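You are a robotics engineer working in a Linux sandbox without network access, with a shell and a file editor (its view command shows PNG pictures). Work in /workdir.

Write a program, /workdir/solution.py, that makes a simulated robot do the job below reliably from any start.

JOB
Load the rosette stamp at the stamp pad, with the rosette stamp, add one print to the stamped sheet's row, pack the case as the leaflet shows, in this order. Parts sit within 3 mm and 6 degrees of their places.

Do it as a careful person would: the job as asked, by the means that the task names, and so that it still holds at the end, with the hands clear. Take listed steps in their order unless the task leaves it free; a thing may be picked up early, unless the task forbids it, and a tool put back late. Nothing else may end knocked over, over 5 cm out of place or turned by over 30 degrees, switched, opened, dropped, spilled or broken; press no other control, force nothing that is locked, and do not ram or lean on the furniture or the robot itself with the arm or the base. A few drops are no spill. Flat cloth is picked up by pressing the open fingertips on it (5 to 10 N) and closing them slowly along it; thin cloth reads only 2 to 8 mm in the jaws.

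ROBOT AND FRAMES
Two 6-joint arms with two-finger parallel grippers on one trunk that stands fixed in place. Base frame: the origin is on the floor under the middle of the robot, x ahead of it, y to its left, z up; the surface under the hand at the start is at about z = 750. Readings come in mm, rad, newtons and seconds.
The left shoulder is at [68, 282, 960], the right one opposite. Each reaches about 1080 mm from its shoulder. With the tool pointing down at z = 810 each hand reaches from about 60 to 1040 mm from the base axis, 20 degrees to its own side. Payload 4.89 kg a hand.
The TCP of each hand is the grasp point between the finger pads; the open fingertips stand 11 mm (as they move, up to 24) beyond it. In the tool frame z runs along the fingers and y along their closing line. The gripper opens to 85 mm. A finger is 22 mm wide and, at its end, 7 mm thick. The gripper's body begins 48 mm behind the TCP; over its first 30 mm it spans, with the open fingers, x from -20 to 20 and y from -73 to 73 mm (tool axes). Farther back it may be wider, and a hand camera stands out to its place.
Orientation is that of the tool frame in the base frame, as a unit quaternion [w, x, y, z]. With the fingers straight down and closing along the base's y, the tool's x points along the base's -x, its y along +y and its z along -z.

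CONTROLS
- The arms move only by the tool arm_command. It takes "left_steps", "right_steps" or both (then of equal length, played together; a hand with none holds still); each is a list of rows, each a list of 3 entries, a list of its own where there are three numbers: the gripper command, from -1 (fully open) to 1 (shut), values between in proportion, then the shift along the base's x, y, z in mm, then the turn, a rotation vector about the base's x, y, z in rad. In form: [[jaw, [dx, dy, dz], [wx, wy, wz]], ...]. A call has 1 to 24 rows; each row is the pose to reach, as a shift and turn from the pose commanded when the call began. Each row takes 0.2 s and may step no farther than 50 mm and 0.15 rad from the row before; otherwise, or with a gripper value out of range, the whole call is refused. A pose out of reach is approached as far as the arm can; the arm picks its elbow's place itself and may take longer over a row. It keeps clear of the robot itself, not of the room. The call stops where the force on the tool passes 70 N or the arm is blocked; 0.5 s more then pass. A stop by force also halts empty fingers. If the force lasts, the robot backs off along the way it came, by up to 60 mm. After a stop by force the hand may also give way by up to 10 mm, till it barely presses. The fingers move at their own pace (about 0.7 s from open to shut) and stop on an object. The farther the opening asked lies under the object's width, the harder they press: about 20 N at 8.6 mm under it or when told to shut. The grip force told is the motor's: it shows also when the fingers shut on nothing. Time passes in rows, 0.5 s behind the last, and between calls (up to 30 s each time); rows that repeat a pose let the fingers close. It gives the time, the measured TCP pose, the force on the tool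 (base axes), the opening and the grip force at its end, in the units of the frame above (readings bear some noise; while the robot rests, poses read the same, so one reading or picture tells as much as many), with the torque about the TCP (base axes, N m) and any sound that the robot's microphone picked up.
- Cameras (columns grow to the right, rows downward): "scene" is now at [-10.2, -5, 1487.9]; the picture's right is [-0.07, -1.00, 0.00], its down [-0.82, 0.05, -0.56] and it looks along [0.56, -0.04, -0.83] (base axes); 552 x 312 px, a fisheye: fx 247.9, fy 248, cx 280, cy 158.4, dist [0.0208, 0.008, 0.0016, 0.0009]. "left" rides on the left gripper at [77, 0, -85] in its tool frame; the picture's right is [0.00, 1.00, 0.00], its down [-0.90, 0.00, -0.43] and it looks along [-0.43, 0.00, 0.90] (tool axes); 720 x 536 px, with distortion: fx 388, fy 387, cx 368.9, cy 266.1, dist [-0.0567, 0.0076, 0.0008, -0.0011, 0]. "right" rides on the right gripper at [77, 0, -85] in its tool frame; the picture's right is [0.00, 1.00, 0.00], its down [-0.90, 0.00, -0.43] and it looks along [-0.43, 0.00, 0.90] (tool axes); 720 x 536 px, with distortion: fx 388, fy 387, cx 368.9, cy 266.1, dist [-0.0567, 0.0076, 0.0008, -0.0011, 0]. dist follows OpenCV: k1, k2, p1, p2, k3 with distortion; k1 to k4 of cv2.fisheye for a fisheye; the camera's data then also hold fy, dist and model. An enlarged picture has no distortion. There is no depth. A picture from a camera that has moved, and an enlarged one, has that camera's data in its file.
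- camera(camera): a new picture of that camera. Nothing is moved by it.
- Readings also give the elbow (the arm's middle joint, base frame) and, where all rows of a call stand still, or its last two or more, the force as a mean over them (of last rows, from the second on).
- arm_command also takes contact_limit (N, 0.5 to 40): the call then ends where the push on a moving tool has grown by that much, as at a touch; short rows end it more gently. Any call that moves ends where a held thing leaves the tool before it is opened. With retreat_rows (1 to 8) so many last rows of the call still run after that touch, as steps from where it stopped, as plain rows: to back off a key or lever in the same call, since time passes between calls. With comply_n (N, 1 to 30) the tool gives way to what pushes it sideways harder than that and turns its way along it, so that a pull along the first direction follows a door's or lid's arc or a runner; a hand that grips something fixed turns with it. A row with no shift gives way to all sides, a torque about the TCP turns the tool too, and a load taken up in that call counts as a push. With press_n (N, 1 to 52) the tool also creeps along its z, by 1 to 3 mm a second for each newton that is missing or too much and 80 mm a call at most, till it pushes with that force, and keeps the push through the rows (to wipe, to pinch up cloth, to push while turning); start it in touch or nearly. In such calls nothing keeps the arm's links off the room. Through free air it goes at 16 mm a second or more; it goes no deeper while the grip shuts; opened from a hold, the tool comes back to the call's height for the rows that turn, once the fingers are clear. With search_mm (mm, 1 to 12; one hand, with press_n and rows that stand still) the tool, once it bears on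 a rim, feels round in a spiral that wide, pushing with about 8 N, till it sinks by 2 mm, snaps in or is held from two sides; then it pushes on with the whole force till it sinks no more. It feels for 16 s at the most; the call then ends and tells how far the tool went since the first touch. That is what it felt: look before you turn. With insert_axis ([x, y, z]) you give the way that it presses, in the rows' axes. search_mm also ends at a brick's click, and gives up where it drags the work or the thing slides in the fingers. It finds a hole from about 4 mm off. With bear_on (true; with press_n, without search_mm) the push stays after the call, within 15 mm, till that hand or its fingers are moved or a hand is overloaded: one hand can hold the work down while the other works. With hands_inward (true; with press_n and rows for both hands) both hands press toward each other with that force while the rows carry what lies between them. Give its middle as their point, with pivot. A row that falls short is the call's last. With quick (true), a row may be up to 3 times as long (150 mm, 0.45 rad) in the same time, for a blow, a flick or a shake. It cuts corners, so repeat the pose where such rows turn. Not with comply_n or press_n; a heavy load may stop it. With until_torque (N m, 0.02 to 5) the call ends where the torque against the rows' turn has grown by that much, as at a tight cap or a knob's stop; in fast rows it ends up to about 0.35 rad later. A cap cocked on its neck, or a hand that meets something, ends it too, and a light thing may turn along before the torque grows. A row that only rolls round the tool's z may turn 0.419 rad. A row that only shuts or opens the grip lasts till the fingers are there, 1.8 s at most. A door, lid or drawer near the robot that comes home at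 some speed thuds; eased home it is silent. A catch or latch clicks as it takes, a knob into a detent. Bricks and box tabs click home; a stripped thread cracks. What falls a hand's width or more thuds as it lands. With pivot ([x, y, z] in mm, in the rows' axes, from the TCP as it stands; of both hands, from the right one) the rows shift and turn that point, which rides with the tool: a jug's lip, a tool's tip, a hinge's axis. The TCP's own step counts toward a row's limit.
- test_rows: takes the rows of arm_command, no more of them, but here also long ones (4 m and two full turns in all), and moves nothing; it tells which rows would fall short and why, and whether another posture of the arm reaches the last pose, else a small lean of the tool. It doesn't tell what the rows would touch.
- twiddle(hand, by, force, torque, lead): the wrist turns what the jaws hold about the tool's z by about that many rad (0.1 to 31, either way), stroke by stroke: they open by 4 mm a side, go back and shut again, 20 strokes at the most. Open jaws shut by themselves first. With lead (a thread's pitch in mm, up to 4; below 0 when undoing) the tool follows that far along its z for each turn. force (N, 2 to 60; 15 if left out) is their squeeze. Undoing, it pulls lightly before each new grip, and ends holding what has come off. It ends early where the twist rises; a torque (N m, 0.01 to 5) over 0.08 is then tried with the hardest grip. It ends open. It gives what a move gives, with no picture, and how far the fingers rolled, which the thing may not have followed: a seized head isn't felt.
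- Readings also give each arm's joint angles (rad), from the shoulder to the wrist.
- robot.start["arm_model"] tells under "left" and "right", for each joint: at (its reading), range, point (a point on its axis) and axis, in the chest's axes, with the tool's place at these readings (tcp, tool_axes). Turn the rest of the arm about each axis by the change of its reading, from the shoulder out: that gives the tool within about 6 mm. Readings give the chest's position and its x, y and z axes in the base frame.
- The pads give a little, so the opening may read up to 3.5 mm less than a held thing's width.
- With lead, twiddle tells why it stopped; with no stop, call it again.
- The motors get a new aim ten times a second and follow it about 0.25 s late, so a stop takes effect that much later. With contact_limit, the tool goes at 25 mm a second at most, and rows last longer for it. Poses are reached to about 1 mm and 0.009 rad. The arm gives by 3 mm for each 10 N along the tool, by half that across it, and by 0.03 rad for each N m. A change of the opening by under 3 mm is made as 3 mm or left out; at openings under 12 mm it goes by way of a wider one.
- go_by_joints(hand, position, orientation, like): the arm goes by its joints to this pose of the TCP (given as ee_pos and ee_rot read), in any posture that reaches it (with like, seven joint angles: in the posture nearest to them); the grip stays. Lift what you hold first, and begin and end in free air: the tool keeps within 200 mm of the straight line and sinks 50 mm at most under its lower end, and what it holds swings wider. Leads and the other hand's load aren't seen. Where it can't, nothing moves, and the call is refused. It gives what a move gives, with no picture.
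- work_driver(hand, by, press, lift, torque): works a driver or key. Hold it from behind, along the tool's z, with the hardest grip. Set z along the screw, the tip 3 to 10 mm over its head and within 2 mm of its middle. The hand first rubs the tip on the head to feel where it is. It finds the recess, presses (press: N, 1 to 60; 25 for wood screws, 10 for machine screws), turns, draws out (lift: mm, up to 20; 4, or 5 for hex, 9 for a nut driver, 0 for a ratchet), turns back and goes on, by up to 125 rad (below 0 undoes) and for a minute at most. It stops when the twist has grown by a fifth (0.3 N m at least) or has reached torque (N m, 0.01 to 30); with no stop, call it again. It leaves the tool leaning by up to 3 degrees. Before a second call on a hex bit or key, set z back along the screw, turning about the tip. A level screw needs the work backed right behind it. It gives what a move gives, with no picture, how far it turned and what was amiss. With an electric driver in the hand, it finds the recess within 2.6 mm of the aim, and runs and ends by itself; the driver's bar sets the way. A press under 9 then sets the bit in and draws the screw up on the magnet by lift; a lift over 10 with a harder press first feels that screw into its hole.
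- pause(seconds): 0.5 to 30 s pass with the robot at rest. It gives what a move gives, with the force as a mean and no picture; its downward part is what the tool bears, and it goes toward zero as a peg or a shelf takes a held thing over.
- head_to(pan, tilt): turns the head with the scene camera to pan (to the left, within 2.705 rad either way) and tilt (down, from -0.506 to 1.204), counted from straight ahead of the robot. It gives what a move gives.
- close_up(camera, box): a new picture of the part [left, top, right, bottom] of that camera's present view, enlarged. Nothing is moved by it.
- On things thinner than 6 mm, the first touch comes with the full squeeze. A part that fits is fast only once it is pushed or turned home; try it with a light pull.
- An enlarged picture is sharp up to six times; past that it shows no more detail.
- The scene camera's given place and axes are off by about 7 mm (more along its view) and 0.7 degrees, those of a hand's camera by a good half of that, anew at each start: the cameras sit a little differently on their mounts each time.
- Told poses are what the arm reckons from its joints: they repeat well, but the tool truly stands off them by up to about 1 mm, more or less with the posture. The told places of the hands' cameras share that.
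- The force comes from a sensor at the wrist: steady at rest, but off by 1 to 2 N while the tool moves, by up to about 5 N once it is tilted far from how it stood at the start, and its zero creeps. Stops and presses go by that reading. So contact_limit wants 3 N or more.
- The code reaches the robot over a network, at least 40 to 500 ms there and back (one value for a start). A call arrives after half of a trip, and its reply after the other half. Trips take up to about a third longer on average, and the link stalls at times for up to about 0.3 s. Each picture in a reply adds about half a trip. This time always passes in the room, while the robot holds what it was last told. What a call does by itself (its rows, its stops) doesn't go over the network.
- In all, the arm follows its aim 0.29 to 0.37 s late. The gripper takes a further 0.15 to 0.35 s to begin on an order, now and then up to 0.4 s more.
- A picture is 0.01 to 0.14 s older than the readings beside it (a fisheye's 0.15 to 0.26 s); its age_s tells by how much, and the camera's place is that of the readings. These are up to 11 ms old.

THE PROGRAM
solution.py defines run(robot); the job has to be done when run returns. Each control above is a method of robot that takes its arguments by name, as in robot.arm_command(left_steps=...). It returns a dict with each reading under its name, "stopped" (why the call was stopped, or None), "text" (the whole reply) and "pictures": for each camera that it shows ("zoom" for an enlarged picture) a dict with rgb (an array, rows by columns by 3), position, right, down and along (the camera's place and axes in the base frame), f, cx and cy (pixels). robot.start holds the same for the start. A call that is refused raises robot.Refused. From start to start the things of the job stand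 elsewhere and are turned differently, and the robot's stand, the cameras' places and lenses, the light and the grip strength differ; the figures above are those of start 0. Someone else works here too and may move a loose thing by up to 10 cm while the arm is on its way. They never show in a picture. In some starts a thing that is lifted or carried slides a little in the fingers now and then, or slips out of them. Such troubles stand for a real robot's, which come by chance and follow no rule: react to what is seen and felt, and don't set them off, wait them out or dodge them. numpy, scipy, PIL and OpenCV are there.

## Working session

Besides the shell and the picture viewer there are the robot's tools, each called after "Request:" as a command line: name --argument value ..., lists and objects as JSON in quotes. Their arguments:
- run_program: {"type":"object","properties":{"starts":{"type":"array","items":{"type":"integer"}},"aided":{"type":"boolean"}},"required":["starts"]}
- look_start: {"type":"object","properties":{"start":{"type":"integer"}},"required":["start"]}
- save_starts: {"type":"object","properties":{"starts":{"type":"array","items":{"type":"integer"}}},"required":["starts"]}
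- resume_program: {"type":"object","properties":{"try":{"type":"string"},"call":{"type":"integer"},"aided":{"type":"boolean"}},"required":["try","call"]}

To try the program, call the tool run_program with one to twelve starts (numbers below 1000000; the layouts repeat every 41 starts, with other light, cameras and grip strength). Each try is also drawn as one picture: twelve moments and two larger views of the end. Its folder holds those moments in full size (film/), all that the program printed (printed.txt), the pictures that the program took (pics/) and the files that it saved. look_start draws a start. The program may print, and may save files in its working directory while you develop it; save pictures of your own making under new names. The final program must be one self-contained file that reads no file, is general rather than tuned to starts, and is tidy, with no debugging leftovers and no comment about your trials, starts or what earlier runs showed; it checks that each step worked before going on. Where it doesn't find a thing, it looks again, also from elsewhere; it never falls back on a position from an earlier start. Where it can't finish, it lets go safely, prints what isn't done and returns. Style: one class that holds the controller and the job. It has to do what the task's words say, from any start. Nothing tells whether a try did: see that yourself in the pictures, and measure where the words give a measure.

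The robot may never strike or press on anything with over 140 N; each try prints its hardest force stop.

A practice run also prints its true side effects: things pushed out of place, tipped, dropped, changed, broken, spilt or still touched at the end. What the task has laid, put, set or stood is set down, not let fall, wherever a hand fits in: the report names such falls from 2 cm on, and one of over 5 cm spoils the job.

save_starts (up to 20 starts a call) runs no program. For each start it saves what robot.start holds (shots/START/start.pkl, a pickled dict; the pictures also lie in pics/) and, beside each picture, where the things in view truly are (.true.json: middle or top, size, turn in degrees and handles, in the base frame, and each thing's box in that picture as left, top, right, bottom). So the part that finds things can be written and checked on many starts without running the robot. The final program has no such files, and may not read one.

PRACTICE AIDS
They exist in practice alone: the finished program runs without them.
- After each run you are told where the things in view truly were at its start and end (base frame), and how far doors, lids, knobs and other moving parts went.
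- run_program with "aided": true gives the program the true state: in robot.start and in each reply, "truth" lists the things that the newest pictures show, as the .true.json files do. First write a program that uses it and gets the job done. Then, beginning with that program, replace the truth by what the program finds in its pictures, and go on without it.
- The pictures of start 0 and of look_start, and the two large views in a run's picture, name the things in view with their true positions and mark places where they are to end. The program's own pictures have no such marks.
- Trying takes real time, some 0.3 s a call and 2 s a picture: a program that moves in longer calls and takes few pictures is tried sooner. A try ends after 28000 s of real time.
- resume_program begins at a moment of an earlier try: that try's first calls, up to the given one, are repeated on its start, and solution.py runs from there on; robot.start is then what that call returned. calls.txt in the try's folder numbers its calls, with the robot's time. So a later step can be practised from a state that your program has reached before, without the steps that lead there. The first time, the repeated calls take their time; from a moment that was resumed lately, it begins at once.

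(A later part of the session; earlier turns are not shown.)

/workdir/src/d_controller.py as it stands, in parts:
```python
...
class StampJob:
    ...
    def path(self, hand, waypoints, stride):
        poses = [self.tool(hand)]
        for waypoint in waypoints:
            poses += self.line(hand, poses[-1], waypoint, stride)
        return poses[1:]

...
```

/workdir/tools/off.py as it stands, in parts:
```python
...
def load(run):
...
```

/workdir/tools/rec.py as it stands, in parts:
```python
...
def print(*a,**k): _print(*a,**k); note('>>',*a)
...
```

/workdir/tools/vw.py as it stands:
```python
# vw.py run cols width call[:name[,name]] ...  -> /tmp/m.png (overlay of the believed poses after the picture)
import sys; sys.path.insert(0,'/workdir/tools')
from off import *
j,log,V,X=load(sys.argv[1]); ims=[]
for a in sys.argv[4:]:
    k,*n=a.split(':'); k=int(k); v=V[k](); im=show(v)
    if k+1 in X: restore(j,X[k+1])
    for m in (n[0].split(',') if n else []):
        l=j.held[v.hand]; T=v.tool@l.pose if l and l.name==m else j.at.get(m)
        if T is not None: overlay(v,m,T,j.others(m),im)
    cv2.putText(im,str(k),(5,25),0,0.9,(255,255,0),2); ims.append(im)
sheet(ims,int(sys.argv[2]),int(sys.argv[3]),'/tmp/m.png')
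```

```bash
cd /workdir; cat tools/rec.py; for s in 8 3; do echo == $s; grep -n "SETBACK" runs/019_start$s/trace.txt; done; wc -l runs/019*/trace.txt; sed -n 1,90p runs/019_start8/trace.txt | cut -c1-220
```

```text
# ======== practice only ========
import pickle, time, traceback
np.set_printoptions(precision=2,suppress=True,linewidth=200)
TRACE=open('trace.txt','w'); _print=print
def note(*a,**k): _print(*a,file=TRACE,flush=True)
def print(*a,**k): _print(*a,**k); note('>>',*a)
class Rec:
    def __init__(s,robot):
        s.r=robot; s.start=robot.start; s.Refused=robot.Refused; s.log=[('start',{},s.strip(robot.start))]; s.T={}; s.tr(robot.start); s.snaps={}; s.job=None
    def strip(s,r):
        r=dict(r); r['pictures']={k:{a:(b if a!='rgb' else cv2.imencode('.png',b,[cv2.IMWRITE_PNG_COMPRESSION,1])[1]) for a,b in p.items()} for k,p in r.get('pictures',{}).items()}; return r
    def tr(s,r):
        for t in r.get('truth') or []: s.T[t['name']]=t
    def __getattr__(s,n):
        def f(**k):
            s.snaps[len(s.log)]=snap(s.job)
            t0=time.time(); r=getattr(s.r,n)(**k); r['real']=time.time()-t0; s.log.append((n,k,s.strip(r))); s.tr(r)
            if r.get('stopped') and 'as much as was asked' not in r['stopped']: note(f'   #{len(s.log)-1} STOP',r['stopped'])
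            if 'heard' in r.get('text','') or 'sound' in r.get('text',''): note(f'   #{len(s.log)-1} SOUND',[l for l in r['text'].split('\n') if 'heard' in l or 'sound' in l])
            return r
        return f
    def save(s): pickle.dump((s.log,s.snaps),open('log.pkl','wb'))
    def true(s,n):
        t=s.T.get({'case':'stamp case','pad':'stamp pad','lid':'stamp pad lid','hood':'clear hood'}.get(n,n+' stamp'))
        return '' if t is None else f"true {t['centre'][:2]} {t['foot_top_z'][0]} {t['yaw']} t{t['tilt']}"
def snap(j):
    d={k:v for k,v in vars(j).items() if k not in('robot','state','lens','held') and not callable(v)}
    d['held']={h:l and (l.name,l.pose.copy(),l.origin) for h,l in j.held.items()}
    return pickle.dumps(d)
def restore(j,blob):
    d=pickle.loads(blob); d['held']={h:l and Record(name=l[0],model=SHAPES[l[0]],pose=l[1],origin=l[2] if len(l)>2 else None) for h,l in d['held'].items()}; vars(j).update(d)
def brief(T): return f"[{T[0,3]:.1f} {T[1,3]:.1f} {T[2,3]:.1f} | {np.degrees(heading(T)):.1f} t{np.degrees(tilt(T)):.1f}]"
def fmt(x):
    if isinstance(x,np.ndarray) and x.shape==(4,4): return brief(x)
    if isinstance(x,(float,np.floating)): return f'{x:.2f}'
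    if isinstance(x,(tuple,list)): return '('+' '.join(fmt(y) for y in x)+')'
    return str(x)
def traced(robot):
    R=Rec(robot); j=StampJob(R); R.job=j
    def say(*a): note(f"#{len(R.log)-1} t{j.state['time']:.0f}",*a,flush=True)
    def hook(n,after):
        f=getattr(j,n)
        def g(*a,**k):
            r=f(*a,**k); after(r,*a,**k); return r
        setattr(j,n,g)
    last={}
    def onfit(r,v,n,*a):
        if last.get((n,'v')) is not v or r[1]>last[n][1]: last[n]=r
        last[n,'v']=v
    hook('fit',onfit)
    hook('calibrate',lambda r,h:say('calib',h,j.optics[h][:3],j.optics[h][3:]*1000,brief(j.at['case'])))
    for m in('examine','examine_stamp'): hook(m,lambda r,h,n,g:say('exam',n,bool(r),brief(j.at[n]) if r else 'guess '+brief(g),fmt(last.get(n,[0,0])[1]),R.true(n)))
    hook('still_there',lambda r,v,n:say(' still',n,r,brief(j.at[n]),fmt(last.get(n,[0,0])[1]),R.true(n)))
    hook('choose_grip',lambda r,h,n,s:say('grip',n,r and (r[0],np.degrees(Rotation.from_matrix((r[1]@DOWNWARD)[:3,:3]).as_euler('ZYX')).round().tolist(),r[1][:3,3].round().tolist())))
    hook('prints',lambda r,h,p:say('prints',fmt(r)))
    hook('free_spot',lambda r,*a:say('spot',fmt(r)))
    f0=j.inspect_hold
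    def ih(h):
        l=j.held[h]; p=l.pose.copy(); f0(h); d=l.pose@inverse(p); say(' hold',l.name,(l.pose[:3,3]-p[:3,3]),np.degrees(Rotation.from_matrix(d[:3,:3]).as_rotvec()),fmt(last.get(l.name,[0,0])[1]),j.opening(h),R.true(l.name))
    j.inspect_hold=ih
    def onhover(r,h,*a): last['seat']=r
    hook('hover',onhover)
    def onfeel(r,h,*w,**k):
        if j.held[h]: say(' feel',r,j.tool(h)[:3,3]-last['seat'][:3,3],np.array(j.state[h+'_ft_force']))
    hook('feel',onfeel)
    def onplace(r,n):
        f=FOLDS[n]; e=inverse(j.at['case']@j.station(n)[1][0])@j.at[n]; say('PLACED',n,r,e[:3,3],fmt(np.degrees(wrap(heading(e),2*np.pi/f))),fmt(np.degrees(tilt(e))))
    hook('in_place',onplace)
    hook('press',lambda r,h,*a:say('pressed',[round(x[2][h+'_ft_force'][2],1) for x in R.log[-7:] if x[0]=='arm_command']))
    return R,j
== 8
24:#77 SETBACK the rosette cannot be made out in the fingers
31:#91 SETBACK the rosette cannot be made out in the fingers
38:#105 SETBACK the rosette cannot be made out in the fingers
45:#119 SETBACK the rosette cannot be made out in the fingers
52:#133 SETBACK the rosette cannot be made out in the fingers
59:#147 SETBACK the rosette cannot be made out in the fingers
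66:#161 SETBACK the rosette cannot be made out in the fingers
73:#175 SETBACK the rosette cannot be made out in the fingers
80:#189 SETBACK the rosette cannot be made out in the fingers
== 3
24:#77 SETBACK the rosette cannot be made out in the fingers
31:#91 SETBACK the rosette cannot be made out in the fingers
42:#113 SETBACK the rosette cannot be made out in the fingers
74:#179 SETBACK the fingers did not close on the lid
88:#207 SETBACK the rosette cannot be made out in the fingers
160:#342 SETBACK the arrow does not go into its place
  103 runs/019_start1/trace.txt
  151 runs/019_start23/trace.txt
  161 runs/019_start29/trace.txt
  201 runs/019_start3/trace.txt
   82 runs/019_start37/trace.txt
   81 runs/019_start8/trace.txt
  779 total
#9 t18 calib right [-1.31  0.69 -6.54] [-0.03  3.58  2.78 -1.38] [640.0 -300.1 749.9 | -102.4 t0.0]
#13 t26 exam hood True [784.6 -279.3 750.6 | 87.9 t0.0] 0.84 true [785.0, -279.0] 750.0 -92.0 t0
#22 t49 calib left [-1.28  0.73  7.04] [-6.81 -1.73  1.77  4.55] [638.7 -300.6 750.0 | -102.9 t0.0]
#26 t58 exam sheet True [821.6 -41.1 750.3 | 89.5 t0.0] 1.00 
#28 t60  still sheet True [821.0 -40.6 750.0 | -90.5 t0.0] 1.00 
#29 t60 prints ([-88.5 133. ] [-39.5 133.5] [-64.5 133.5])
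#33 t66 spot [586.2 -8.6 750.0 | 0.0 t0.0]
#37 t74 exam lid True [873.3 262.9 752.9 | -49.2 t0.0] 0.98 true [874.0, 264.0] 752.0 -49.0 t0
#37 t74 grip lid ('left', [0.0, -0.0, 0.0], [52.0, 0.0, 25.0])
#39 t80  still lid True [873.8 263.7 752.6 | -49.3 t0.0] 0.97 true [874.0, 264.0] 752.0 -49.0 t0
#44 t92  hold lid [0.15 0.32 0.25] [ 0.08 -0.13 -0.28] 0.94 63.2 true [587.0, -8.0] 791.0 -34.0 t0
#46 t98  feel True [ 0.81 -0.25  0.68] [ 0.4 -0.4  0.8]
#50 t103 spot [598.2 115.4 750.0 | 0.0 t0.0]
#52 t107 exam pad True [874.3 263.9 750.5 | -49.2 t0.0] 0.95 true [875.0, 265.0] 750.0 -49.0 t0
#52 t107 grip pad ('left', [0.0, -0.0, 0.0], [-0.0, 0.0, 23.0])
#54 t112  still pad True [874.3 263.8 750.2 | -49.2 t0.1] 0.71 true [875.0, 265.0] 750.0 -49.0 t0
#59 t124  hold pad [ 0.51  1.02 -0.45] [0.04 0.42 0.13] 0.96 60.5 true [600.0, 116.0] 791.0 -34.0 t0
#61 t130  feel True [-0.39 -0.02  1.19] [ 0.9 -0.6  1.4]
#65 t136 exam rosette True [929.3 106.7 750.3 | 40.0 t0.0] 1.00 true [931.0, 107.0] 750.0 -140.0 t0
#65 t136 grip rosette ('left', [-75.0, -29.0, 0.0], [-3.0, 11.0, 38.0])
#67 t140  still rosette True [928.9 106.8 750.4 | 40.0 t0.0] 1.00 true [931.0, 107.0] 750.0 -140.0 t0
#72 t152  still pad True [598.0 115.5 750.1 | -34.4 t0.0] 0.95 true [599.0, 115.0] 750.0 -34.0 t0
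#75 t162  feel True [321.31  -0.62  16.39] [2.  0.8 0.6]
#77 SETBACK the rosette cannot be made out in the fingers
>> Trying again: the rosette cannot be made out in the fingers.
#79 t168 exam rosette True [929.6 106.6 750.5 | 39.9 t0.0] 1.00 true [931.0, 107.0] 750.0 -140.0 t0
#79 t168 grip rosette ('left', [-75.0, -29.0, 0.0], [-3.0, 11.0, 38.0])
#81 t172  still rosette True [929.4 107.1 750.6 | 39.9 t0.0] 1.00 true [931.0, 107.0] 750.0 -140.0 t0
#86 t183  still pad True [597.7 115.5 750.2 | -34.5 t0.0] 0.95 true [599.0, 115.0] 750.0 -34.0 t0
#89 t194  feel True [321.61  -0.92  16.19] [ 1.4  1.  -0.3]
#91 SETBACK the rosette cannot be made out in the fingers
>> Trying again: the rosette cannot be made out in the fingers.
#93 t200 exam rosette True [929.8 106.8 750.6 | 39.7 t0.0] 1.00 true [931.0, 107.0] 750.0 -140.0 t0
#93 t200 grip rosette ('left', [-75.0, -29.0, 0.0], [-3.0, 11.0, 38.0])
#95 t203  still rosette True [929.9 107.2 750.7 | 39.7 t0.0] 1.00 true [931.0, 107.0] 750.0 -140.0 t0
#100 t215  still pad True [597.9 115.5 750.2 | -34.5 t0.0] 0.95 true [599.0, 115.0] 750.0 -34.0 t0
#103 t225  feel True [321.91  -0.12  15.49] [1.6 0.3 0.7]
#105 SETBACK the rosette cannot be made out in the fingers
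>> Trying again: the rosette cannot be made out in the fingers.
#107 t231 exam rosette True [930.0 107.6 750.6 | 39.9 t0.0] 1.00 true [931.0, 108.0] 750.0 -140.0 t0
#107 t231 grip rosette ('left', [-75.0, -29.0, 0.0], [-3.0, 11.0, 38.0])
#109 t235  still rosette True [929.6 107.9 750.5 | 39.9 t0.0] 1.00 true [931.0, 108.0] 750.0 -140.0 t0
#114 t246  still pad True [597.7 115.5 750.4 | -34.5 t0.0] 0.94 true [599.0, 115.0] 750.0 -34.0 t0
#117 t257  feel True [322.31  -0.22  15.59] [1.4 0.7 0.3]
#119 SETBACK the rosette cannot be made out in the fingers
>> Trying again: the rosette cannot be made out in the fingers.
#121 t263 exam rosette True [930.3 107.5 750.7 | 39.9 t0.0] 1.00 true [932.0, 108.0] 750.0 -140.0 t0
#121 t263 grip rosette ('left', [-75.0, -29.0, 0.0], [-3.0, 11.0, 38.0])
#123 t266  still rosette True [930.3 108.2 750.6 | 39.9 t0.0] 1.00 true [932.0, 108.0] 750.0 -140.0 t0
#128 t278  still pad True [597.8 115.3 750.1 | -34.5 t0.0] 0.95 true [599.0, 115.0] 750.0 -34.0 t0
#131 t289  feel True [322.61  -0.12  15.39] [2.  0.6 0.4]
#133 SETBACK the rosette cannot be made out in the fingers
>> Trying again: the rosette cannot be made out in the fingers.
#135 t294 exam rosette True [930.5 107.8 750.6 | 41.1 t0.0] 1.00 true [932.0, 108.0] 750.0 -139.0 t0
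#135 t294 grip rosette ('left', [-75.0, -29.0, 0.0], [-3.0, 11.0, 38.0])
#137 t298  still rosette True [930.4 108.6 750.7 | 41.1 t0.0] 1.00 true [932.0, 108.0] 750.0 -139.0 t0
#142 t309  still pad True [597.7 115.5 750.3 | -34.5 t0.0] 0.95 true [599.0, 115.0] 750.0 -34.0 t0
#145 t320  feel True [323.11   0.58  16.29] [1.7 0.8 0.8]
#147 SETBACK the rosette cannot be made out in the fingers
>> Trying again: the rosette cannot be made out in the fingers.
#149 t326 exam rosette True [930.9 108.5 750.5 | 41.2 t0.0] 1.00 true [932.0, 109.0] 750.0 -139.0 t0
#149 t326 grip rosette ('left', [-75.0, -29.0, 0.0], [-3.0, 11.0, 38.0])
#151 t329  still rosette True [930.7 108.7 750.7 | 41.2 t0.0] 1.00 true [932.0, 109.0] 750.0 -139.0 t0
#156 t341  still pad True [597.5 115.1 750.0 | -34.5 t0.0] 0.94 true [599.0, 115.0] 750.0 -34.0 t0
#159 t351  feel True [323.41   0.48  15.29] [1.4 1.4 0.6]
#161 SETBACK the rosette cannot be made out in the fingers
>> Trying again: the rosette cannot be made out in the fingers.
#163 t357 exam rosette True [931.5 109.2 750.4 | 41.2 t0.0] 1.00 true [933.0, 109.0] 750.0 -139.0 t0
#163 t357 grip rosette ('left', [-75.0, -29.0, 0.0], [-3.0, 11.0, 38.0])
#165 t360  still rosette True [931.4 109.7 750.5 | 41.2 t0.0] 1.00 true [933.0, 109.0] 750.0 -139.0 t0
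#170 t372  still pad True [597.8 115.5 750.1 | -34.4 t0.0] 0.96 true [599.0, 115.0] 750.0 -34.0 t0
#173 t382  feel True [323.71   0.68  16.19] [1.1 1.3 0.8]
#175 SETBACK the rosette cannot be made out in the fingers
>> Trying again: the rosette cannot be made out in the fingers.
#177 t388 exam rosette True [931.3 108.4 750.4 | 41.0 t0.0] 1.00 true [933.0, 109.0] 750.0 -139.0 t0
#177 t388 grip rosette ('left', [-75.0, -29.0, 0.0], [-3.0, 11.0, 38.0])
#179 t391  still rosette True [931.3 108.8 750.6 | 41.0 t0.0] 1.00 true [933.0, 109.0] 750.0 -139.0 t0
#184 t403  still pad True [598.0 115.4 750.1 | -34.5 t0.0] 0.95 true [599.0, 115.0] 750.0 -34.0 t0
#187 t413  feel True [323.51   0.38  15.89] [1.4 0.8 1.1]
#189 SETBACK the rosette cannot be made out in the fingers
>> real 663 cpu 35 pictures 60 74
```

```bash
cd /workdir; python3 tools/vw.py 019_start8 3 480 65 67 73 87 && cp /tmp/m.png /tmp/m1.png; python3 tools/vw.py 019_start3 3 480 73 87 109 203
```

```text
(no output)
```

View /tmp/m1.png

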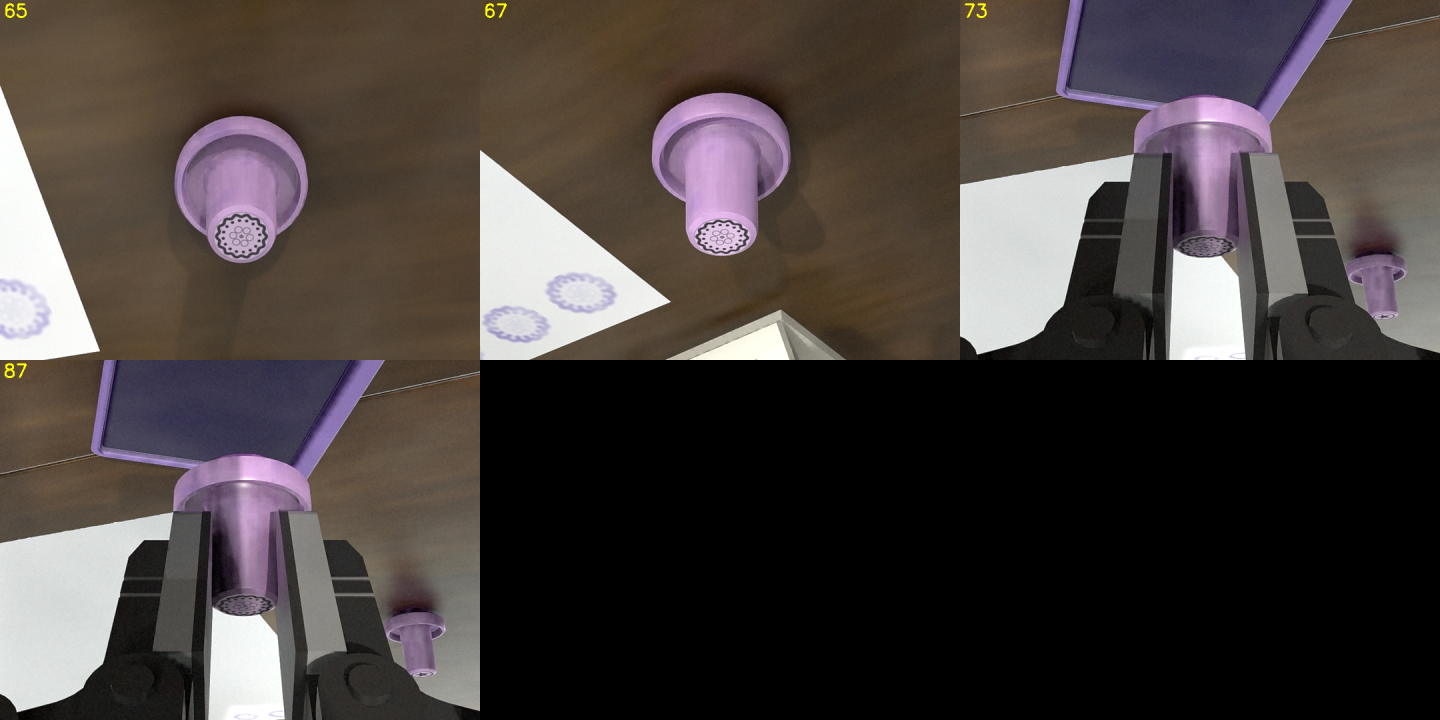

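```bash
cd /workdir; grep -h -E "grip (ros|star|heart|sun|moon|flower|arrow)|hold (ros|star|heart|sun|moon|flower|arrow)|PLACED" runs/019_start3/trace.txt runs/019_start29/trace.txt | cut -c1-150
```

```text
#65 t137 grip rosette ('left', [-30.0, -29.0, 0.0], [-10.0, 6.0, 38.0])
#79 t170 grip rosette ('left', [-15.0, -29.0, -0.0], [-11.0, 3.0, 38.0])
#93 t201 grip rosette ('left', [-15.0, -29.0, -0.0], [-11.0, 3.0, 38.0])
#101 t217  hold rosette [ 0.7  -0.86 -0.57] [1.56 1.37 0.3 ] 0.98 12.8 true [607.0, 113.0] 792.0 175.0 t1
#115 t247 grip rosette ('left', [-15.0, -29.0, -0.0], [-11.0, 3.0, 38.0])
#123 t263  hold rosette [ 0.49  0.27 -0.49] [-0.92  1.68 -0.64] 1.00 12.8 true [607.0, 113.0] 792.0 177.0 t0
#131 t277  hold rosette [ 0.35 -0.13 -0.07] [ 0.24  1.35 -0.15] 0.96 12.8 true [956.0, -26.0] 791.0 179.0 t1
#146 t302 grip rosette ('left', [-15.0, -29.0, -0.0], [-11.0, 3.0, 38.0])
#171 t354 PLACED pad True [ 0.3  -0.24  0.98] -0.30 0.03
#199 t414 PLACED lid True [0.37 0.63 0.76] -0.33 0.01
#209 t439 grip rosette ('left', [-15.0, -29.0, -0.0], [-11.0, 3.0, 38.0])
#217 t454  hold rosette [ 0.48  0.13 -0.56] [-0.5   1.01  0.26] 0.92 12.8 true [635.0, -313.0] 792.0 107.0 t1
#223 t466 PLACED rosette True [ 0.69 -0.01  0.47] -0.18 0.01
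#225 t471 grip star ('right', [30.0, -0.0, 0.0], [-0.0, -0.0, 35.0])
#235 t495  hold star [ 0.06  0.04 -0.11] [ 0.12  0.53 -1.  ] 1.00 13.3 true [645.0, -346.0] 792.0 144.0 t0
#241 t506 PLACED star True [ 0.33 -0.64  0.96] -0.01 0.01
#245 t512 grip heart ('right', [30.0, -0.0, 0.0], [-0.0, -0.0, 35.0])
#253 t528  hold heart [0.24 0.13 0.14] [-0.26  0.23  0.  ] 1.00 13.6 true [654.0, -377.0] 791.0 -72.0 t0
#259 t540 PLACED heart True [-0.64  0.05  1.23] 0.03 0.01
#261 t544 grip sun ('right', [0.0, -0.0, 0.0], [-0.0, 0.0, 35.0])
#269 t557  hold sun [-0.12  0.49 -0.11] [-0.15 -0.03 10.  ] 1.00 13.3 true [665.0, -409.0] 792.0 -113.0 t0
#275 t568 PLACED sun True [ 0.45 -0.96  1.69] 0.18 0.00
#277 t571 grip moon ('right', [45.0, 0.0, 0.0], [-0.0, -0.0, 35.0])
#285 t586  hold moon [0.48 0.34 0.47] [ 0.3   0.24 -1.  ] 0.88 13.3 true [597.0, -325.0] 791.0 -71.0 t0
#291 t598 PLACED moon True [ 0.12 -0.42  1.28] -0.48 0.01
#293 t602 grip flower ('right', [30.0, -0.0, 0.0], [-0.0, -0.0, 35.0])
#301 t618  hold flower [-0.19  0.31  6.55] [ 0.1  -0.04  2.  ] 0.87 12.8 true [607.0, -357.0] 784.0 -146.0 t0
#307 t626  hold flower [ 0.09 -0.1  -0.03] [ 0.01 -0.05  0.  ] 0.91 12.8 true [607.0, -357.0] 791.0 -145.0 t0
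#313 t637 PLACED flower True [0.48 0.03 1.07] -0.00 0.01
#315 t641 grip arrow ('right', [30.0, -0.0, 0.0], [-0.0, -0.0, 35.0])
#323 t657  hold arrow [0.18 0.39 0.24] [0.21 0.3  1.  ] 0.98 13.6 true [617.0, -388.0] 791.0 -73.0 t0
#329 t666  hold arrow [ 0.2  -0.15  0.16] [0.03 0.13 0.  ] 0.98 13.6 true [617.0, -388.0] 792.0 -72.0 t0
#335 t674  hold arrow [-0.19  0.15 -0.14] [-0.14 -0.1  -1.  ] 1.00 13.6 true [616.0, -388.0] 791.0 -72.0 t0
#344 t696 grip arrow ('right', [30.0, -0.0, 0.0], [-0.0, -0.0, 35.0])
#352 t712  hold arrow [-0.07  1.09 -0.08] [-1.15  0.25 -0.  ] 0.97 13.6 true [618.0, -389.0] 791.0 -72.0 t1
#358 t724 PLACED arrow True [ 0.11 -0.08  1.19] 0.82 0.00
#361 t728 PLACED lid True [-0.28  0.92 -0.09] -0.27 0.02
#362 t728 PLACED rosette True [0.37 0.1  1.55] -0.18 0.01
#363 t728 PLACED star True [ 0.11 -0.24  0.78] -0.01 0.01
#364 t728 PLACED heart True [-0.91  0.43  1.11] 1.03 0.01
#365 t728 PLACED sun True [ 0.06 -0.6   1.46] 0.18 0.01
#366 t728 PLACED moon True [-0.04 -0.07  1.28] -0.48 0.01
#367 t728 PLACED flower False [0.1  0.26 2.07] -0.04 0.01
#369 t736 PLACED flower True [0.14 0.17 1.15] -0.04 0.01
#370 t736 PLACED arrow True [-0.14  0.16  0.64] 0.82 0.01
#390 t772 PLACED hood True [0.8  0.55 1.75] 0.04 1.80
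#75 t168 grip rosette ('right', [-45.0, -14.0, 0.0], [-4.0, 4.0, 37.0])
#85 t193  hold rosette [ 0.88 -0.3  -0.3 ] [-0.29  0.47 -0.96] 1.00 12.8 true [596.0, 51.0] 791.0 -112.0 t0
#93 t209  hold rosette [ 0.04 -0.11  0.11] [0.28 0.14 0.96] 0.91 12.8 true [956.0, -77.0] 791.0 -121.0 t0
#108 t236 grip rosette ('right', [-45.0, -14.0, 0.0], [-4.0, 4.0, 37.0])
#120 t258  hold rosette [ 0.97 -0.1  -0.2 ] [-0.21  0.2   0.05] 0.82 12.8 true [567.0, -128.0] 791.0 159.0 t0
#141 t307 PLACED pad True [0.36 0.34 0.18] 0.19 0.01
#169 t363 PLACED lid True [0.29 0.81 1.25] 0.05 0.01
#171 t366 grip rosette ('right', [45.0, 0.0, 0.0], [-0.0, -0.0, 35.0])
#179 t382  hold rosette [ 0.76 -0.33 -0.53] [ 0.89  0.17 -0.  ] 1.00 12.8 true [668.0, -352.0] 792.0 89.0 t1
#185 t394 PLACED rosette True [-0.16  0.55  1.1 ] 0.03 0.00
#187 t398 grip star ('right', [45.0, -29.0, 0.0], [-8.0, -8.0, 38.0])
#195 t415  hold star [ 1.17 -0.15 -0.05] [0.52 2.52 0.86] 1.00 13.2 true [668.0, -385.0] 792.0 -163.0 t0
#201 t428 PLACED star True [0.24 0.56 1.04] -0.92 0.01
#205 t435 grip heart ('right', [30.0, -0.0, 0.0], [-0.0, -0.0, 35.0])
#213 t452  hold heart [0.43 0.2  0.38] [ 0.04  0.31 -1.  ] 0.97 13.6 true [667.0, -418.0] 791.0 -90.0 t0
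#219 t465 PLACED heart True [ 0.47 -0.59  1.17] -0.01 0.01
#221 t470 grip sun ('right', [0.0, -0.0, 0.0], [-0.0, 0.0, 35.0])
#229 t484  hold sun [ 0.3   0.49 -0.42] [ 0.1  -0.07  1.  ] 1.00 13.6 true [668.0, -451.0] 792.0 -151.0 t0
#235 t497 PLACED sun True [ 0.69 -0.44  1.37] 1.08 0.00
#237 t500 grip moon ('right', [45.0, 0.0, 0.0], [-0.0, -0.0, 35.0])
#245 t517  hold moon [0.6  0.22 0.03] [0.02 0.15 1.  ] 0.85 12.8 true [628.0, -351.0] 791.0 -90.0 t0
#251 t530 PLACED moon True [ 0.14 -0.27  1.45] 0.92 0.01
#253 t534 grip flower ('right', [30.0, -0.0, 0.0], [-0.0, -0.0, 35.0])
#261 t551  hold flower [0.46 0.35 0.27] [-0.27 -0.18 -0.  ] 1.00 13.2 true [628.0, -385.0] 791.0 -162.0 t0
#267 t564 PLACED flower True [ 0.14 -0.52  0.55] 0.21 0.01
#269 t567 grip arrow ('right', [30.0, -0.0, 0.0], [-0.0, -0.0, 35.0])
#277 t584  hold arrow [ 0.44 -0.37  0.21] [ 0.06  0.25 -0.  ] 0.97 13.6 true [627.0, -418.0] 791.0 -91.0 t0
#283 t597 PLACED arrow True [ 0.63 -0.41  0.96] 0.29 0.00
#286 t600 PLACED lid True [-0.07  1.12  0.87] 0.12 0.01
#287 t600 PLACED rosette True [-0.38  0.84  1.37] 0.03 0.01
#288 t600 PLACED star True [0.01 0.94 1.01] -0.92 0.01
#289 t600 PLACED heart True [ 0.25 -0.19  1.03] -0.01 0.01
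#290 t600 PLACED sun True [ 0.27 -0.13  1.6 ] 1.09 0.01
#291 t600 PLACED moon True [0.02 0.21 0.97] 0.91 0.01
#292 t600 PLACED flower True [-0.17 -0.25  1.26] 0.21 0.01
#293 t600 PLACED arrow True [0.47 0.05 0.61] 0.34 0.01
#309 t636 PLACED hood True [-0.32  0.16  0.7 ] 0.03 0.04
```

```bash
cd /workdir; sed -n 56,90p runs/019_start3/trace.txt | cut -c1-200; echo ...; sed -n 148,175p runs/019_start3/trace.txt | cut -c1-200
```

```text
#144 t300 pressed [0.0, 0.1, 2.5, 5.0, 9.4, 9.5, -0.2]
#146 t302 exam rosette True [956.3 -27.2 750.5 | -0.3 t0.0] 1.00 true [956.0, -27.0] 750.0 179.0 t0
#146 t302 grip rosette ('left', [-15.0, -29.0, -0.0], [-11.0, 3.0, 38.0])
#148 t304  still rosette True [956.1 -27.2 750.8 | -0.3 t0.0] 0.99 true [956.0, -27.0] 750.0 179.0 t0
#153 t314  still sheet True [822.2 -41.4 750.5 | -90.1 t0.0] 1.00 
#154 t314 prints ([-39.17 133.33] [-64.67 133.83] [-14.67 133.83])
#157 t323 exam pad True [605.4 115.4 750.2 | -3.9 t0.0] 0.98 true [606.0, 115.0] 750.0 -4.0 t0
#157 t323 grip pad ('right', [0.0, -0.0, 0.0], [-0.0, 0.0, 23.0])
#159 t328  still pad True [604.8 115.7 750.7 | -3.8 t0.0] 0.90 true [606.0, 115.0] 750.0 -4.0 t0
#164 t340  still case True [613.9 -313.4 750.7 | -72.7 t0.1] 0.99 true [614.0, -314.0] 750.0 -73.0 t0
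#165 t340  hold pad [ 0.02  0.19 -0.26] [ 0.14  0.17 -0.07] 0.89 60.4 true [595.0, -250.0] 790.0 -72.0 t0
#167 t346  feel True [-0.17  0.61  1.26] [-0.2 -0.3  1.5]
#171 t354 exam pad True [593.2 -248.8 756.7 | -72.9 t0.0] 0.98 true [594.0, -249.0] 756.0 -73.0 t0
#171 t354  still case True [613.6 -313.4 750.1 | -72.6 t0.0] 1.00 true [614.0, -314.0] 750.0 -73.0 t0
#171 t354 PLACED pad True [ 0.3  -0.24  0.98] -0.30 0.03
#173 t358 exam lid True [587.1 -8.9 750.8 | -38.1 t0.0] 1.00 true [588.0, -9.0] 750.0 -38.0 t0
#173 t358 grip lid ('right', [0.0, -0.0, 0.0], [52.0, 0.0, 25.0])
#175 t363  still lid True [587.7 -8.7 750.9 | -38.1 t0.0] 0.99 true [588.0, -9.0] 750.0 -38.0 t0
#179 SETBACK the fingers did not close on the lid
>> Trying again: the fingers did not close on the lid.
#181 t376 exam lid False guess [587.7 -8.7 750.9 | -38.1 t0.0] 0.09 true [575.0, 61.0] 750.0 -39.0 t0
#185 t383 exam lid True [574.3 61.0 751.2 | -39.1 t0.0] 1.00 true [575.0, 61.0] 750.0 -39.0 t0
#185 t383 grip lid ('right', [0.0, -0.0, 0.0], [52.0, 0.0, 25.0])
#187 t388  still lid True [574.7 61.5 750.9 | -39.1 t0.0] 1.00 true [575.0, 61.0] 750.0 -39.0 t0
#192 t400  still case True [614.1 -313.4 750.5 | -72.6 t0.0] 0.98 true [614.0, -314.0] 750.0 -73.0 t0
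#193 t400  hold lid [0.31 0.52 0.63] [ 0.09 -0.22 -0.22] 0.94 63.2 true [593.0, -249.0] 791.0 -73.0 t0
#195 t406  feel True [ 0.7  -0.09  0.46] [-0.6 -0.1  1.6]
#199 t414 exam lid True [592.7 -249.5 758.5 | -73.3 t0.0] 0.99 true [593.0, -250.0] 758.0 -73.0 t0
#199 t414  still case True [613.8 -313.5 750.1 | -72.6 t0.0] 1.00 true [614.0, -314.0] 750.0 -73.0 t0
#199 t414 PLACED lid True [0.37 0.63 0.76] -0.33 0.01
#202 t424  still case True [613.7 -314.5 750.1 | -72.5 t0.0] 0.86 true [614.0, -314.0] 750.0 -73.0 t0
#205 t434  feel True [337.3  274.71   8.16] [ 0.7 -0.3  1.6]
#207 SETBACK the rosette cannot be made out in the fingers
>> Trying again: the rosette cannot be made out in the fingers.
#209 t439 exam rosette True [957.0 -26.7 750.4 | 2.0 t0.0] 1.00 true [956.0, -26.0] 750.0 -179.0 t0
...
#315 t641 grip arrow ('right', [30.0, -0.0, 0.0], [-0.0, -0.0, 35.0])
#317 t645  still arrow True [880.8 -326.0 754.8 | -72.0 t0.0] 1.00 true [881.0, -327.0] 754.0 -73.0 t0
#322 t657  still case True [614.1 -313.7 750.4 | -72.7 t0.0] 1.00 true [614.0, -314.0] 750.0 -73.0 t0
#323 t657  hold arrow [0.18 0.39 0.24] [0.21 0.3  1.  ] 0.98 13.6 true [617.0, -388.0] 791.0 -73.0 t0
#325 t662  feel True [-0.51 -0.87  4.57] [0.2 0.2 0.9]
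#328 t666  still case True [613.8 -313.7 750.3 | -72.7 t0.0] 1.00 true [614.0, -314.0] 750.0 -73.0 t0
#329 t666  hold arrow [ 0.2  -0.15  0.16] [0.03 0.13 0.  ] 0.98 13.6 true [617.0, -388.0] 792.0 -72.0 t0
#331 t671  feel True [-0.03 -0.87  4.51] [ 0.4 -0.1  1.4]
#334 t674  still case True [614.4 -314.0 750.4 | -72.7 t0.0] 1.00 true [614.0, -314.0] 750.0 -73.0 t0
#335 t674  hold arrow [-0.19  0.15 -0.14] [-0.14 -0.1  -1.  ] 1.00 13.6 true [616.0, -388.0] 791.0 -72.0 t0
#337 t679  feel True [ 0.48 -0.31  4.59] [ 0.2 -0.2  1.4]
#340 t690  feel True [264.58  62.29  -1.31] [ 0.1 -0.1  1.8]
#342 SETBACK the arrow does not go into its place
>> Trying again: the arrow does not go into its place.
#344 t696 exam arrow True [881.3 -326.3 755.6 | -72.9 t0.0] 1.00 true [882.0, -327.0] 754.0 -73.0 t0
#344 t696 grip arrow ('right', [30.0, -0.0, 0.0], [-0.0, -0.0, 35.0])
#346 t700  still arrow True [881.3 -326.1 754.7 | -72.9 t0.0] 1.00 true [882.0, -327.0] 754.0 -73.0 t0
#351 t712  still case True [613.9 -313.8 750.3 | -72.7 t0.0] 1.00 true [614.0, -314.0] 750.0 -73.0 t0
#352 t712  hold arrow [-0.07  1.09 -0.08] [-1.15  0.25 -0.  ] 0.97 13.6 true [618.0, -389.0] 791.0 -72.0 t1
#354 t718  feel False [ 0.16 -0.08  0.75] [-0.5 -0.2  1.4]
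#358 t724 exam arrow True [616.5 -388.1 756.8 | -71.9 t0.0] 1.00 true [617.0, -389.0] 756.0 -72.0 t0
#358 t724  still case True [614.4 -313.6 750.0 | -72.7 t0.0] 1.00 true [614.0, -314.0] 750.0 -73.0 t0
#358 t724 PLACED arrow True [ 0.11 -0.08  1.19] 0.82 0.00
#360 t728 exam case True [614.1 -314.1 750.1 | -72.7 t0.0] 1.00 true [614.0, -314.0] 750.0 -73.0 t0
#361 t728  still lid True [593.2 -249.3 757.6 | -73.3 t0.0] 0.82 true [593.0, -250.0] 758.0 -73.0 t0
#361 t728 PLACED lid True [-0.28  0.92 -0.09] -0.27 0.02
#362 t728  still rosette True [635.1 -313.8 757.3 | -72.9 t0.0] 1.00 true [635.0, -314.0] 756.0 107.0 t0
#362 t728 PLACED rosette True [0.37 0.1  1.55] -0.18 0.01
```

```bash
cd /workdir; cat > /tmp/a.py <<'E'
import sys; sys.path.insert(0,'/workdir/tools')
from off import *
run=sys.argv[1]; j,log,V,X=load(run)
for k in range(int(sys.argv[2]),int(sys.argv[3])+1):
    n,a,r=log[k]
    if n=='arm_command':
        h='left' if 'left_steps' in a else 'right'
        prev=next(log[i][2] for i in range(k-1,-1,-1) if h+'_ee_pos' in log[i][2])
        rows=a[h+'_steps']
        print(k,h,len(rows),'jaw%.2f'%rows[-1][0],'cmd',np.array(rows[-1][1]),'err',np.array(r[h+'_ee_pos'])-prev[h+'_ee_pos']-np.array(rows[-1][1]),'pos',np.array(r[h+'_ee_pos']),'F',r[h+'_ft_force'],'M',r[h+'_moment'],'op',r[h+'_opening'],(r['stopped'] or '')[:60])
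    else: print(k,n,a)
E
python3 /tmp/a.py 019_start3 320 356; grep -h " feel " runs/019_start{3,23,29}/trace.txt | cut -c1-80 | awk '{printf "%s | ", $0; if (NR%2==0) print ""}'
```

```text
320 right 8 jaw1.00 cmd [ 0.  0. 34.] err [-0.3  0.   0.3] pos [ 881.  -326.1  824.5] F [-0.5, -0.6, 0.1] M [0.08, -0.05, 0.0] op 13.6 
321 right 14 jaw1.00 cmd [-263.95  -62.08    2.95] err [-0.35  0.08 -0.35] pos [ 616.7 -388.1  827.1] F [0.1, -0.5, 0.4] M [0.07, 0.03, 0.0] op 13.6 
322 camera {'camera': 'right'}
323 close_up {'camera': 'right', 'box': [229, 231, 503, 435]}
324 right 5 jaw1.00 cmd [ -0.29  -0.33 -27.37] err [0.49 0.43 0.07] pos [ 616.9 -388.   799.8] F [0.0, -0.5, 1.0] M [0.06, 0.03, 0.01] op 13.6 
325 right 8 jaw1.00 cmd [-0.49 -0.43 -7.07] err [-0.51 -0.87  3.57] pos [ 615.9 -389.3  796.3] F [0.2, 0.2, 0.9] M [-0.03, 0.03, 0.0] op 13.6 stopped in row 7 (right hand): the force on the tool changed
326 right 4 jaw1.00 cmd [ 0.  0. 15.] err [-0.1  0.2 -0.4] pos [ 615.8 -389.1  810.9] F [0.0, -0.6, 0.0] M [0.09, 0.03, 0.0] op 13.6 
327 right 5 jaw1.00 cmd [ 0.61  0.67 16.79] err [0.49 0.33 0.31] pos [ 616.9 -388.1  828. ] F [-0.3, -0.5, 0.7] M [0.07, -0.04, -0.01] op 13.6 
328 camera {'camera': 'right'}
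329 close_up {'camera': 'right', 'box': [230, 230, 504, 434]}
330 right 5 jaw1.00 cmd [ -0.57  -0.33 -28.21] err [0.07 0.33 0.01] pos [ 616.4 -388.1  799.8] F [0.0, -0.2, 0.4] M [0.03, 0.03, 0.0] op 13.6 
331 right 8 jaw1.00 cmd [-0.07 -0.33 -7.01] err [-0.03 -0.87  3.51] pos [ 616.3 -389.3  796.3] F [0.4, -0.1, 1.4] M [0.03, 0.06, 0.01] op 13.6 stopped in row 8 (right hand): the force on the tool changed
332 right 4 jaw1.00 cmd [ 0.  0. 15.] err [0.  0.4 0.3] pos [ 616.3 -388.9  811.6] F [-0.5, -0.6, -0.2] M [0.08, -0.05, -0.02] op 13.6 
333 right 5 jaw1.00 cmd [ 0.03  0.47 16.25] err [-0.03  0.23 -0.15] pos [ 616.3 -388.2  827.7] F [-0.4, -0.5, 0.1] M [0.07, -0.05, -0.01] op 13.6 
334 camera {'camera': 'right'}
335 close_up {'camera': 'right', 'box': [230, 230, 504, 434]}
336 right 5 jaw1.00 cmd [  0.42  -0.49 -27.99] err [-0.42 -0.21 -0.31] pos [ 616.3 -388.9  799.4] F [-0.2, -0.4, 0.7] M [0.06, 0.0, 0.01] op 13.6 
337 right 7 jaw1.00 cmd [ 0.42  0.21 -6.69] err [ 0.48 -0.31  3.59] pos [ 617.2 -389.   796.3] F [0.2, -0.2, 1.4] M [0.05, 0.02, 0.0] op 13.6 stopped in row 7 (right hand): the force on the tool changed
338 right 4 jaw1.00 cmd [ 0.  0. 15.] err [-0.2  0.1  0.3] pos [ 617.  -388.9  811.6] F [0.0, -0.3, 0.1] M [0.04, 0.02, -0.01] op 13.6 
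339 right 14 jaw1.00 cmd [263.98  62.47  16.11] err [-0.18  0.43 -0.41] pos [ 880.8 -326.   827.3] F [-0.3, -0.6, 0.9] M [0.07, -0.03, 0.0] op 13.6 
340 right 23 jaw1.00 cmd [  0.18  -0.43 -44.84] err [0.32 0.03 7.94] pos [ 881.3 -326.4  790.4] F [0.1, -0.1, 1.8] M [0.03, 0.0, 0.01] op 13.6 stopped in row 22 (right hand): the force on the tool change
341 right 1 jaw0.48 cmd [0. 0. 0.] err [0. 0. 0.] pos [ 881.3 -326.4  790.4] F [-0.1, -0.2, 1.0] M [0.03, -0.01, 0.02] op 21.9 
342 right 6 jaw0.48 cmd [ 0.  0. 60.] err [ 0.1 -0.1  0. ] pos [ 881.4 -326.5  850.4] F [-0.4, -0.3, -0.1] M [0.05, -0.04, -0.01] op 21.9 
343 right 11 jaw0.48 cmd [33.23 -1.19 -4.25] err [-0.23  0.19  0.05] pos [ 914.4 -327.5  846.2] F [-0.6, -0.9, 0.7] M [0.11, -0.08, 0.02] op 21.9 
344 close_up {'camera': 'right', 'box': [264, 121, 472, 276]}
345 right 11 jaw0.48 cmd [-33.09   1.16  -5.14] err [-0.61 -0.46 -0.06] pos [ 880.7 -326.8  841. ] F [0.0, -0.4, 0.2] M [0.04, 0.01, 0.01] op 21.9 
346 close_up {'camera': 'right', 'box': [267, 191, 472, 344]}
347 right 12 jaw0.48 cmd [  0.56   0.73 -50.81] err [ 0.54  0.17 -0.39] pos [ 881.8 -325.9  789.8] F [-0.6, 0.1, 0.9] M [-0.02, -0.05, 0.02] op 21.9 
348 right 1 jaw1.00 cmd [0. 0. 0.] err [0.1 0.  0.3] pos [ 881.9 -325.9  790.1] F [-0.4, -0.3, 1.7] M [0.04, -0.03, 0.02] op 13.6 
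349 right 8 jaw1.00 cmd [ 0.  0. 34.] err [-0.2  0.1  0.1] pos [ 881.7 -325.8  824.2] F [-0.1, -0.4, -0.2] M [0.06, 0.0, -0.01] op 13.6 
350 right 14 jaw1.00 cmd [-264.47  -62.28    3.2 ] err [ 0.27 -0.02 -0.3 ] pos [ 617.5 -388.1  827.1] F [0.4, -0.3, 0.2] M [0.05, 0.07, 0.0] op 13.6 
351 camera {'camera': 'right'}
352 close_up {'camera': 'right', 'box': [228, 232, 502, 436]}
353 right 5 jaw1.00 cmd [ -1.16   0.08 -27.85] err [-0.44  0.12  0.55] pos [ 615.9 -387.9  799.8] F [-0.5, -0.5, 0.6] M [0.07, -0.06, 0.0] op 13.6 
354 right 8 jaw1.00 cmd [ 0.44 -0.12 -7.55] err [ 0.16 -0.08 -0.25] pos [ 616.5 -388.1  792. ] F [-0.5, -0.2, 1.4] M [0.04, -0.06, 0.01] op 13.6 
355 right 1 jaw0.48 cmd [0. 0. 0.] err [0. 0. 0.] pos [ 616.5 -388.1  792. ] F [0.1, -0.3, 1.1] M [0.04, 0.03, 0.01] op 21.9 
356 right 6 jaw0.48 cmd [ 0.  0. 60.] err [-0.1  0.2 -0.4] pos [ 616.4 -387.9  851.6] F [-0.6, -0.5, -0.3] M [0.07, -0.07, -0.01] op 21.9 
#46 t99  feel True [0.43 0.19 0.24] [ 0.1 -0.4  1. ] | #61 t131  feel True [-0.    0.45  0.63] [ 1.  -0.5  0.5] | 
#75 t164  feel True [346.3  -23.65  16.53] [0.2 0.  0.5] | #89 t195  feel True [345.8  -23.05  18.73] [0.1 0.  0.3] | 
#103 t222  feel False [ 0.16 -0.69  0.98] [ 0.5 -0.3  4.8] | #111 t241  feel True [357.46 -25.59  -9.52] [0.5 0.3 1.1] | 
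#125 t267  feel False [-0.12 -0.25  1.23] [-0.9 -0.6  4.4] | #133 t282  feel False [-0.21  0.04  1.2 ] [ 0.  -0.9  0.1] | 
#167 t346  feel True [-0.17  0.61  1.26] [-0.2 -0.3  1.5] | #195 t406  feel True [ 0.7  -0.09  0.46] [-0.6 -0.1  1.6] | 
#205 t434  feel True [337.3  274.71   8.16] [ 0.7 -0.3  1.6] | #219 t459  feel False [0.28 0.46 1.23] [ 0.7 -1.5  0.3] | 
#237 t500  feel False [-0.31 -0.23  0.79] [-0.5  0.1  0.4] | #255 t534  feel False [-0.12  0.88  0.73] [-0.6 -0.3  0.4] | 
#271 t562  feel False [-0.45 -0.2   1.13] [-0.5 -0.2  1.1] | #287 t592  feel False [-0.26 -0.12  1.21] [-0.5 -0.4  0.9] | 
#303 t622  feel True [ 0.93 -0.2   4.72] [-0.3 -0.1  0.4] | #309 t631  feel True [-0.01 -0.07  1.21] [-0.2 -0.4  1.3] | 
#325 t662  feel True [-0.51 -0.87  4.57] [0.2 0.2 0.9] | #331 t671  feel True [-0.03 -0.87  4.51] [ 0.4 -0.1  1.4] | 
#337 t679  feel True [ 0.48 -0.31  4.59] [ 0.2 -0.2  1.4] | #340 t690  feel True [264.58  62.29  -1.31] [ 0.1 -0.1  1.8] | 
#354 t718  feel False [ 0.16 -0.08  0.75] [-0.5 -0.2  1.4] | #382 t760  feel True [ 0.33 -0.    0.94] [-0.3  0.4  1. ] | 
#46 t107  feel True [-0.41 -0.46  0.44] [0.  0.8 1. ] | #61 t144  feel True [ 0.17 -0.66  0.79] [0.3 0.2 1.6] | 
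#75 t173  feel False [0.32 0.03 0.47] [ 0.8 -0.9  4.3] | #83 t190  feel False [0.68 0.47 1.15] [1.3 0.6 0.7] | 
#118 t260  feel True [0.35 0.57 1.27] [ 0.4 -0.4  0.2] | #134 t296  feel True [ 0.08 -0.38  3.77] [ 0.4 -0.5  0.1] | 
#140 t306  feel True [-0.14  0.38  3.34] [-0.3  0.  -0.7] | #146 t317  feel True [0.54 0.1  0.49] [ 0.5 -0.2  0.9] | 
#156 t341  feel False [ 0.41 -0.2   1.39] [-0.2 -0.6  0.9] | #172 t374  feel True [-0.71 -0.1   3.91] [ 0.1 -0.4  1.1] | 
#178 t383  feel False [0.32 0.35 1.25] [-0.2 -0.4  0.4] | #198 t432  feel False [ 0.28 -0.25  0.9 ] [-0.6  0.1  0.1] | 
#214 t465  feel False [0.32 0.54 0.77] [-0.2 -0.2  0.3] | #231 t505  feel False [ 0.02 -0.15  1.11] [ 1.3 -0.6 -0.5] | 
#247 t539  feel False [ 0.2  -0.29  1.78] [ 0.4 -0.2 -0.4] | #264 t578  feel False [-0.08  0.08  0.72] [0.5 0.3 0. ] | 
#290 t620  feel True [ 0.06 -0.47  0.26] [ 0.5 -1.1  1.3] | #46 t106  feel False [-0.3  -0.72  0.24] [-1.9 -0.5  4.5] | 
#71 t162  feel True [ 0.16 -0.23  0.1 ] [-0.5 -0.8  1.5] | #87 t199  feel False [-0.02 -0.2   0.73] [-1.4 -1.3  6.5] | 
#95 t215  feel False [-0.59 -0.58  1.14] [ 0.1 -0.9  0.9] | #122 t264  feel False [-0.31 -0.26  0.97] [-0.8 -0.2  0.8] | 
#137 t299  feel True [ 0.27 -0.05  0.83] [-0.1 -0.3  1.1] | #153 t335  feel True [-0.12 -0.48  5.48] [ 0.  -0.4  1.4] | 
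#159 t345  feel True [-0.43 -0.2   3.62] [ 0.1 -0.5  1.5] | #165 t355  feel True [0.81 0.32 1.83] [ 0.1 -0.7  1.7] | 
#181 t387  feel False [0.69 0.31 0.85] [-0.3 -0.6  1.5] | #197 t421  feel False [ 0.14 -0.35  0.73] [-0.3 -1.4  1. ] | 
#215 t458  feel False [-0.51 -0.15  1.6 ] [-0.3 -0.7  0.5] | #231 t490  feel False [-0.45 -0.47  1.19] [-0.5 -0.8  0.3] | 
#247 t523  feel False [-0.31  0.27  1.38] [-0.2 -1.2  0.5] | #263 t557  feel False [-0.51  0.21  0.98] [-0.4 -0.7  2.3] | 
#279 t590  feel False [-0.53 -0.38  0.81] [-0.6 -0.7  0.6] | #305 t630  feel True [0.16 0.71 0.74] [ 0.1 -0.7  1.4] | 
```

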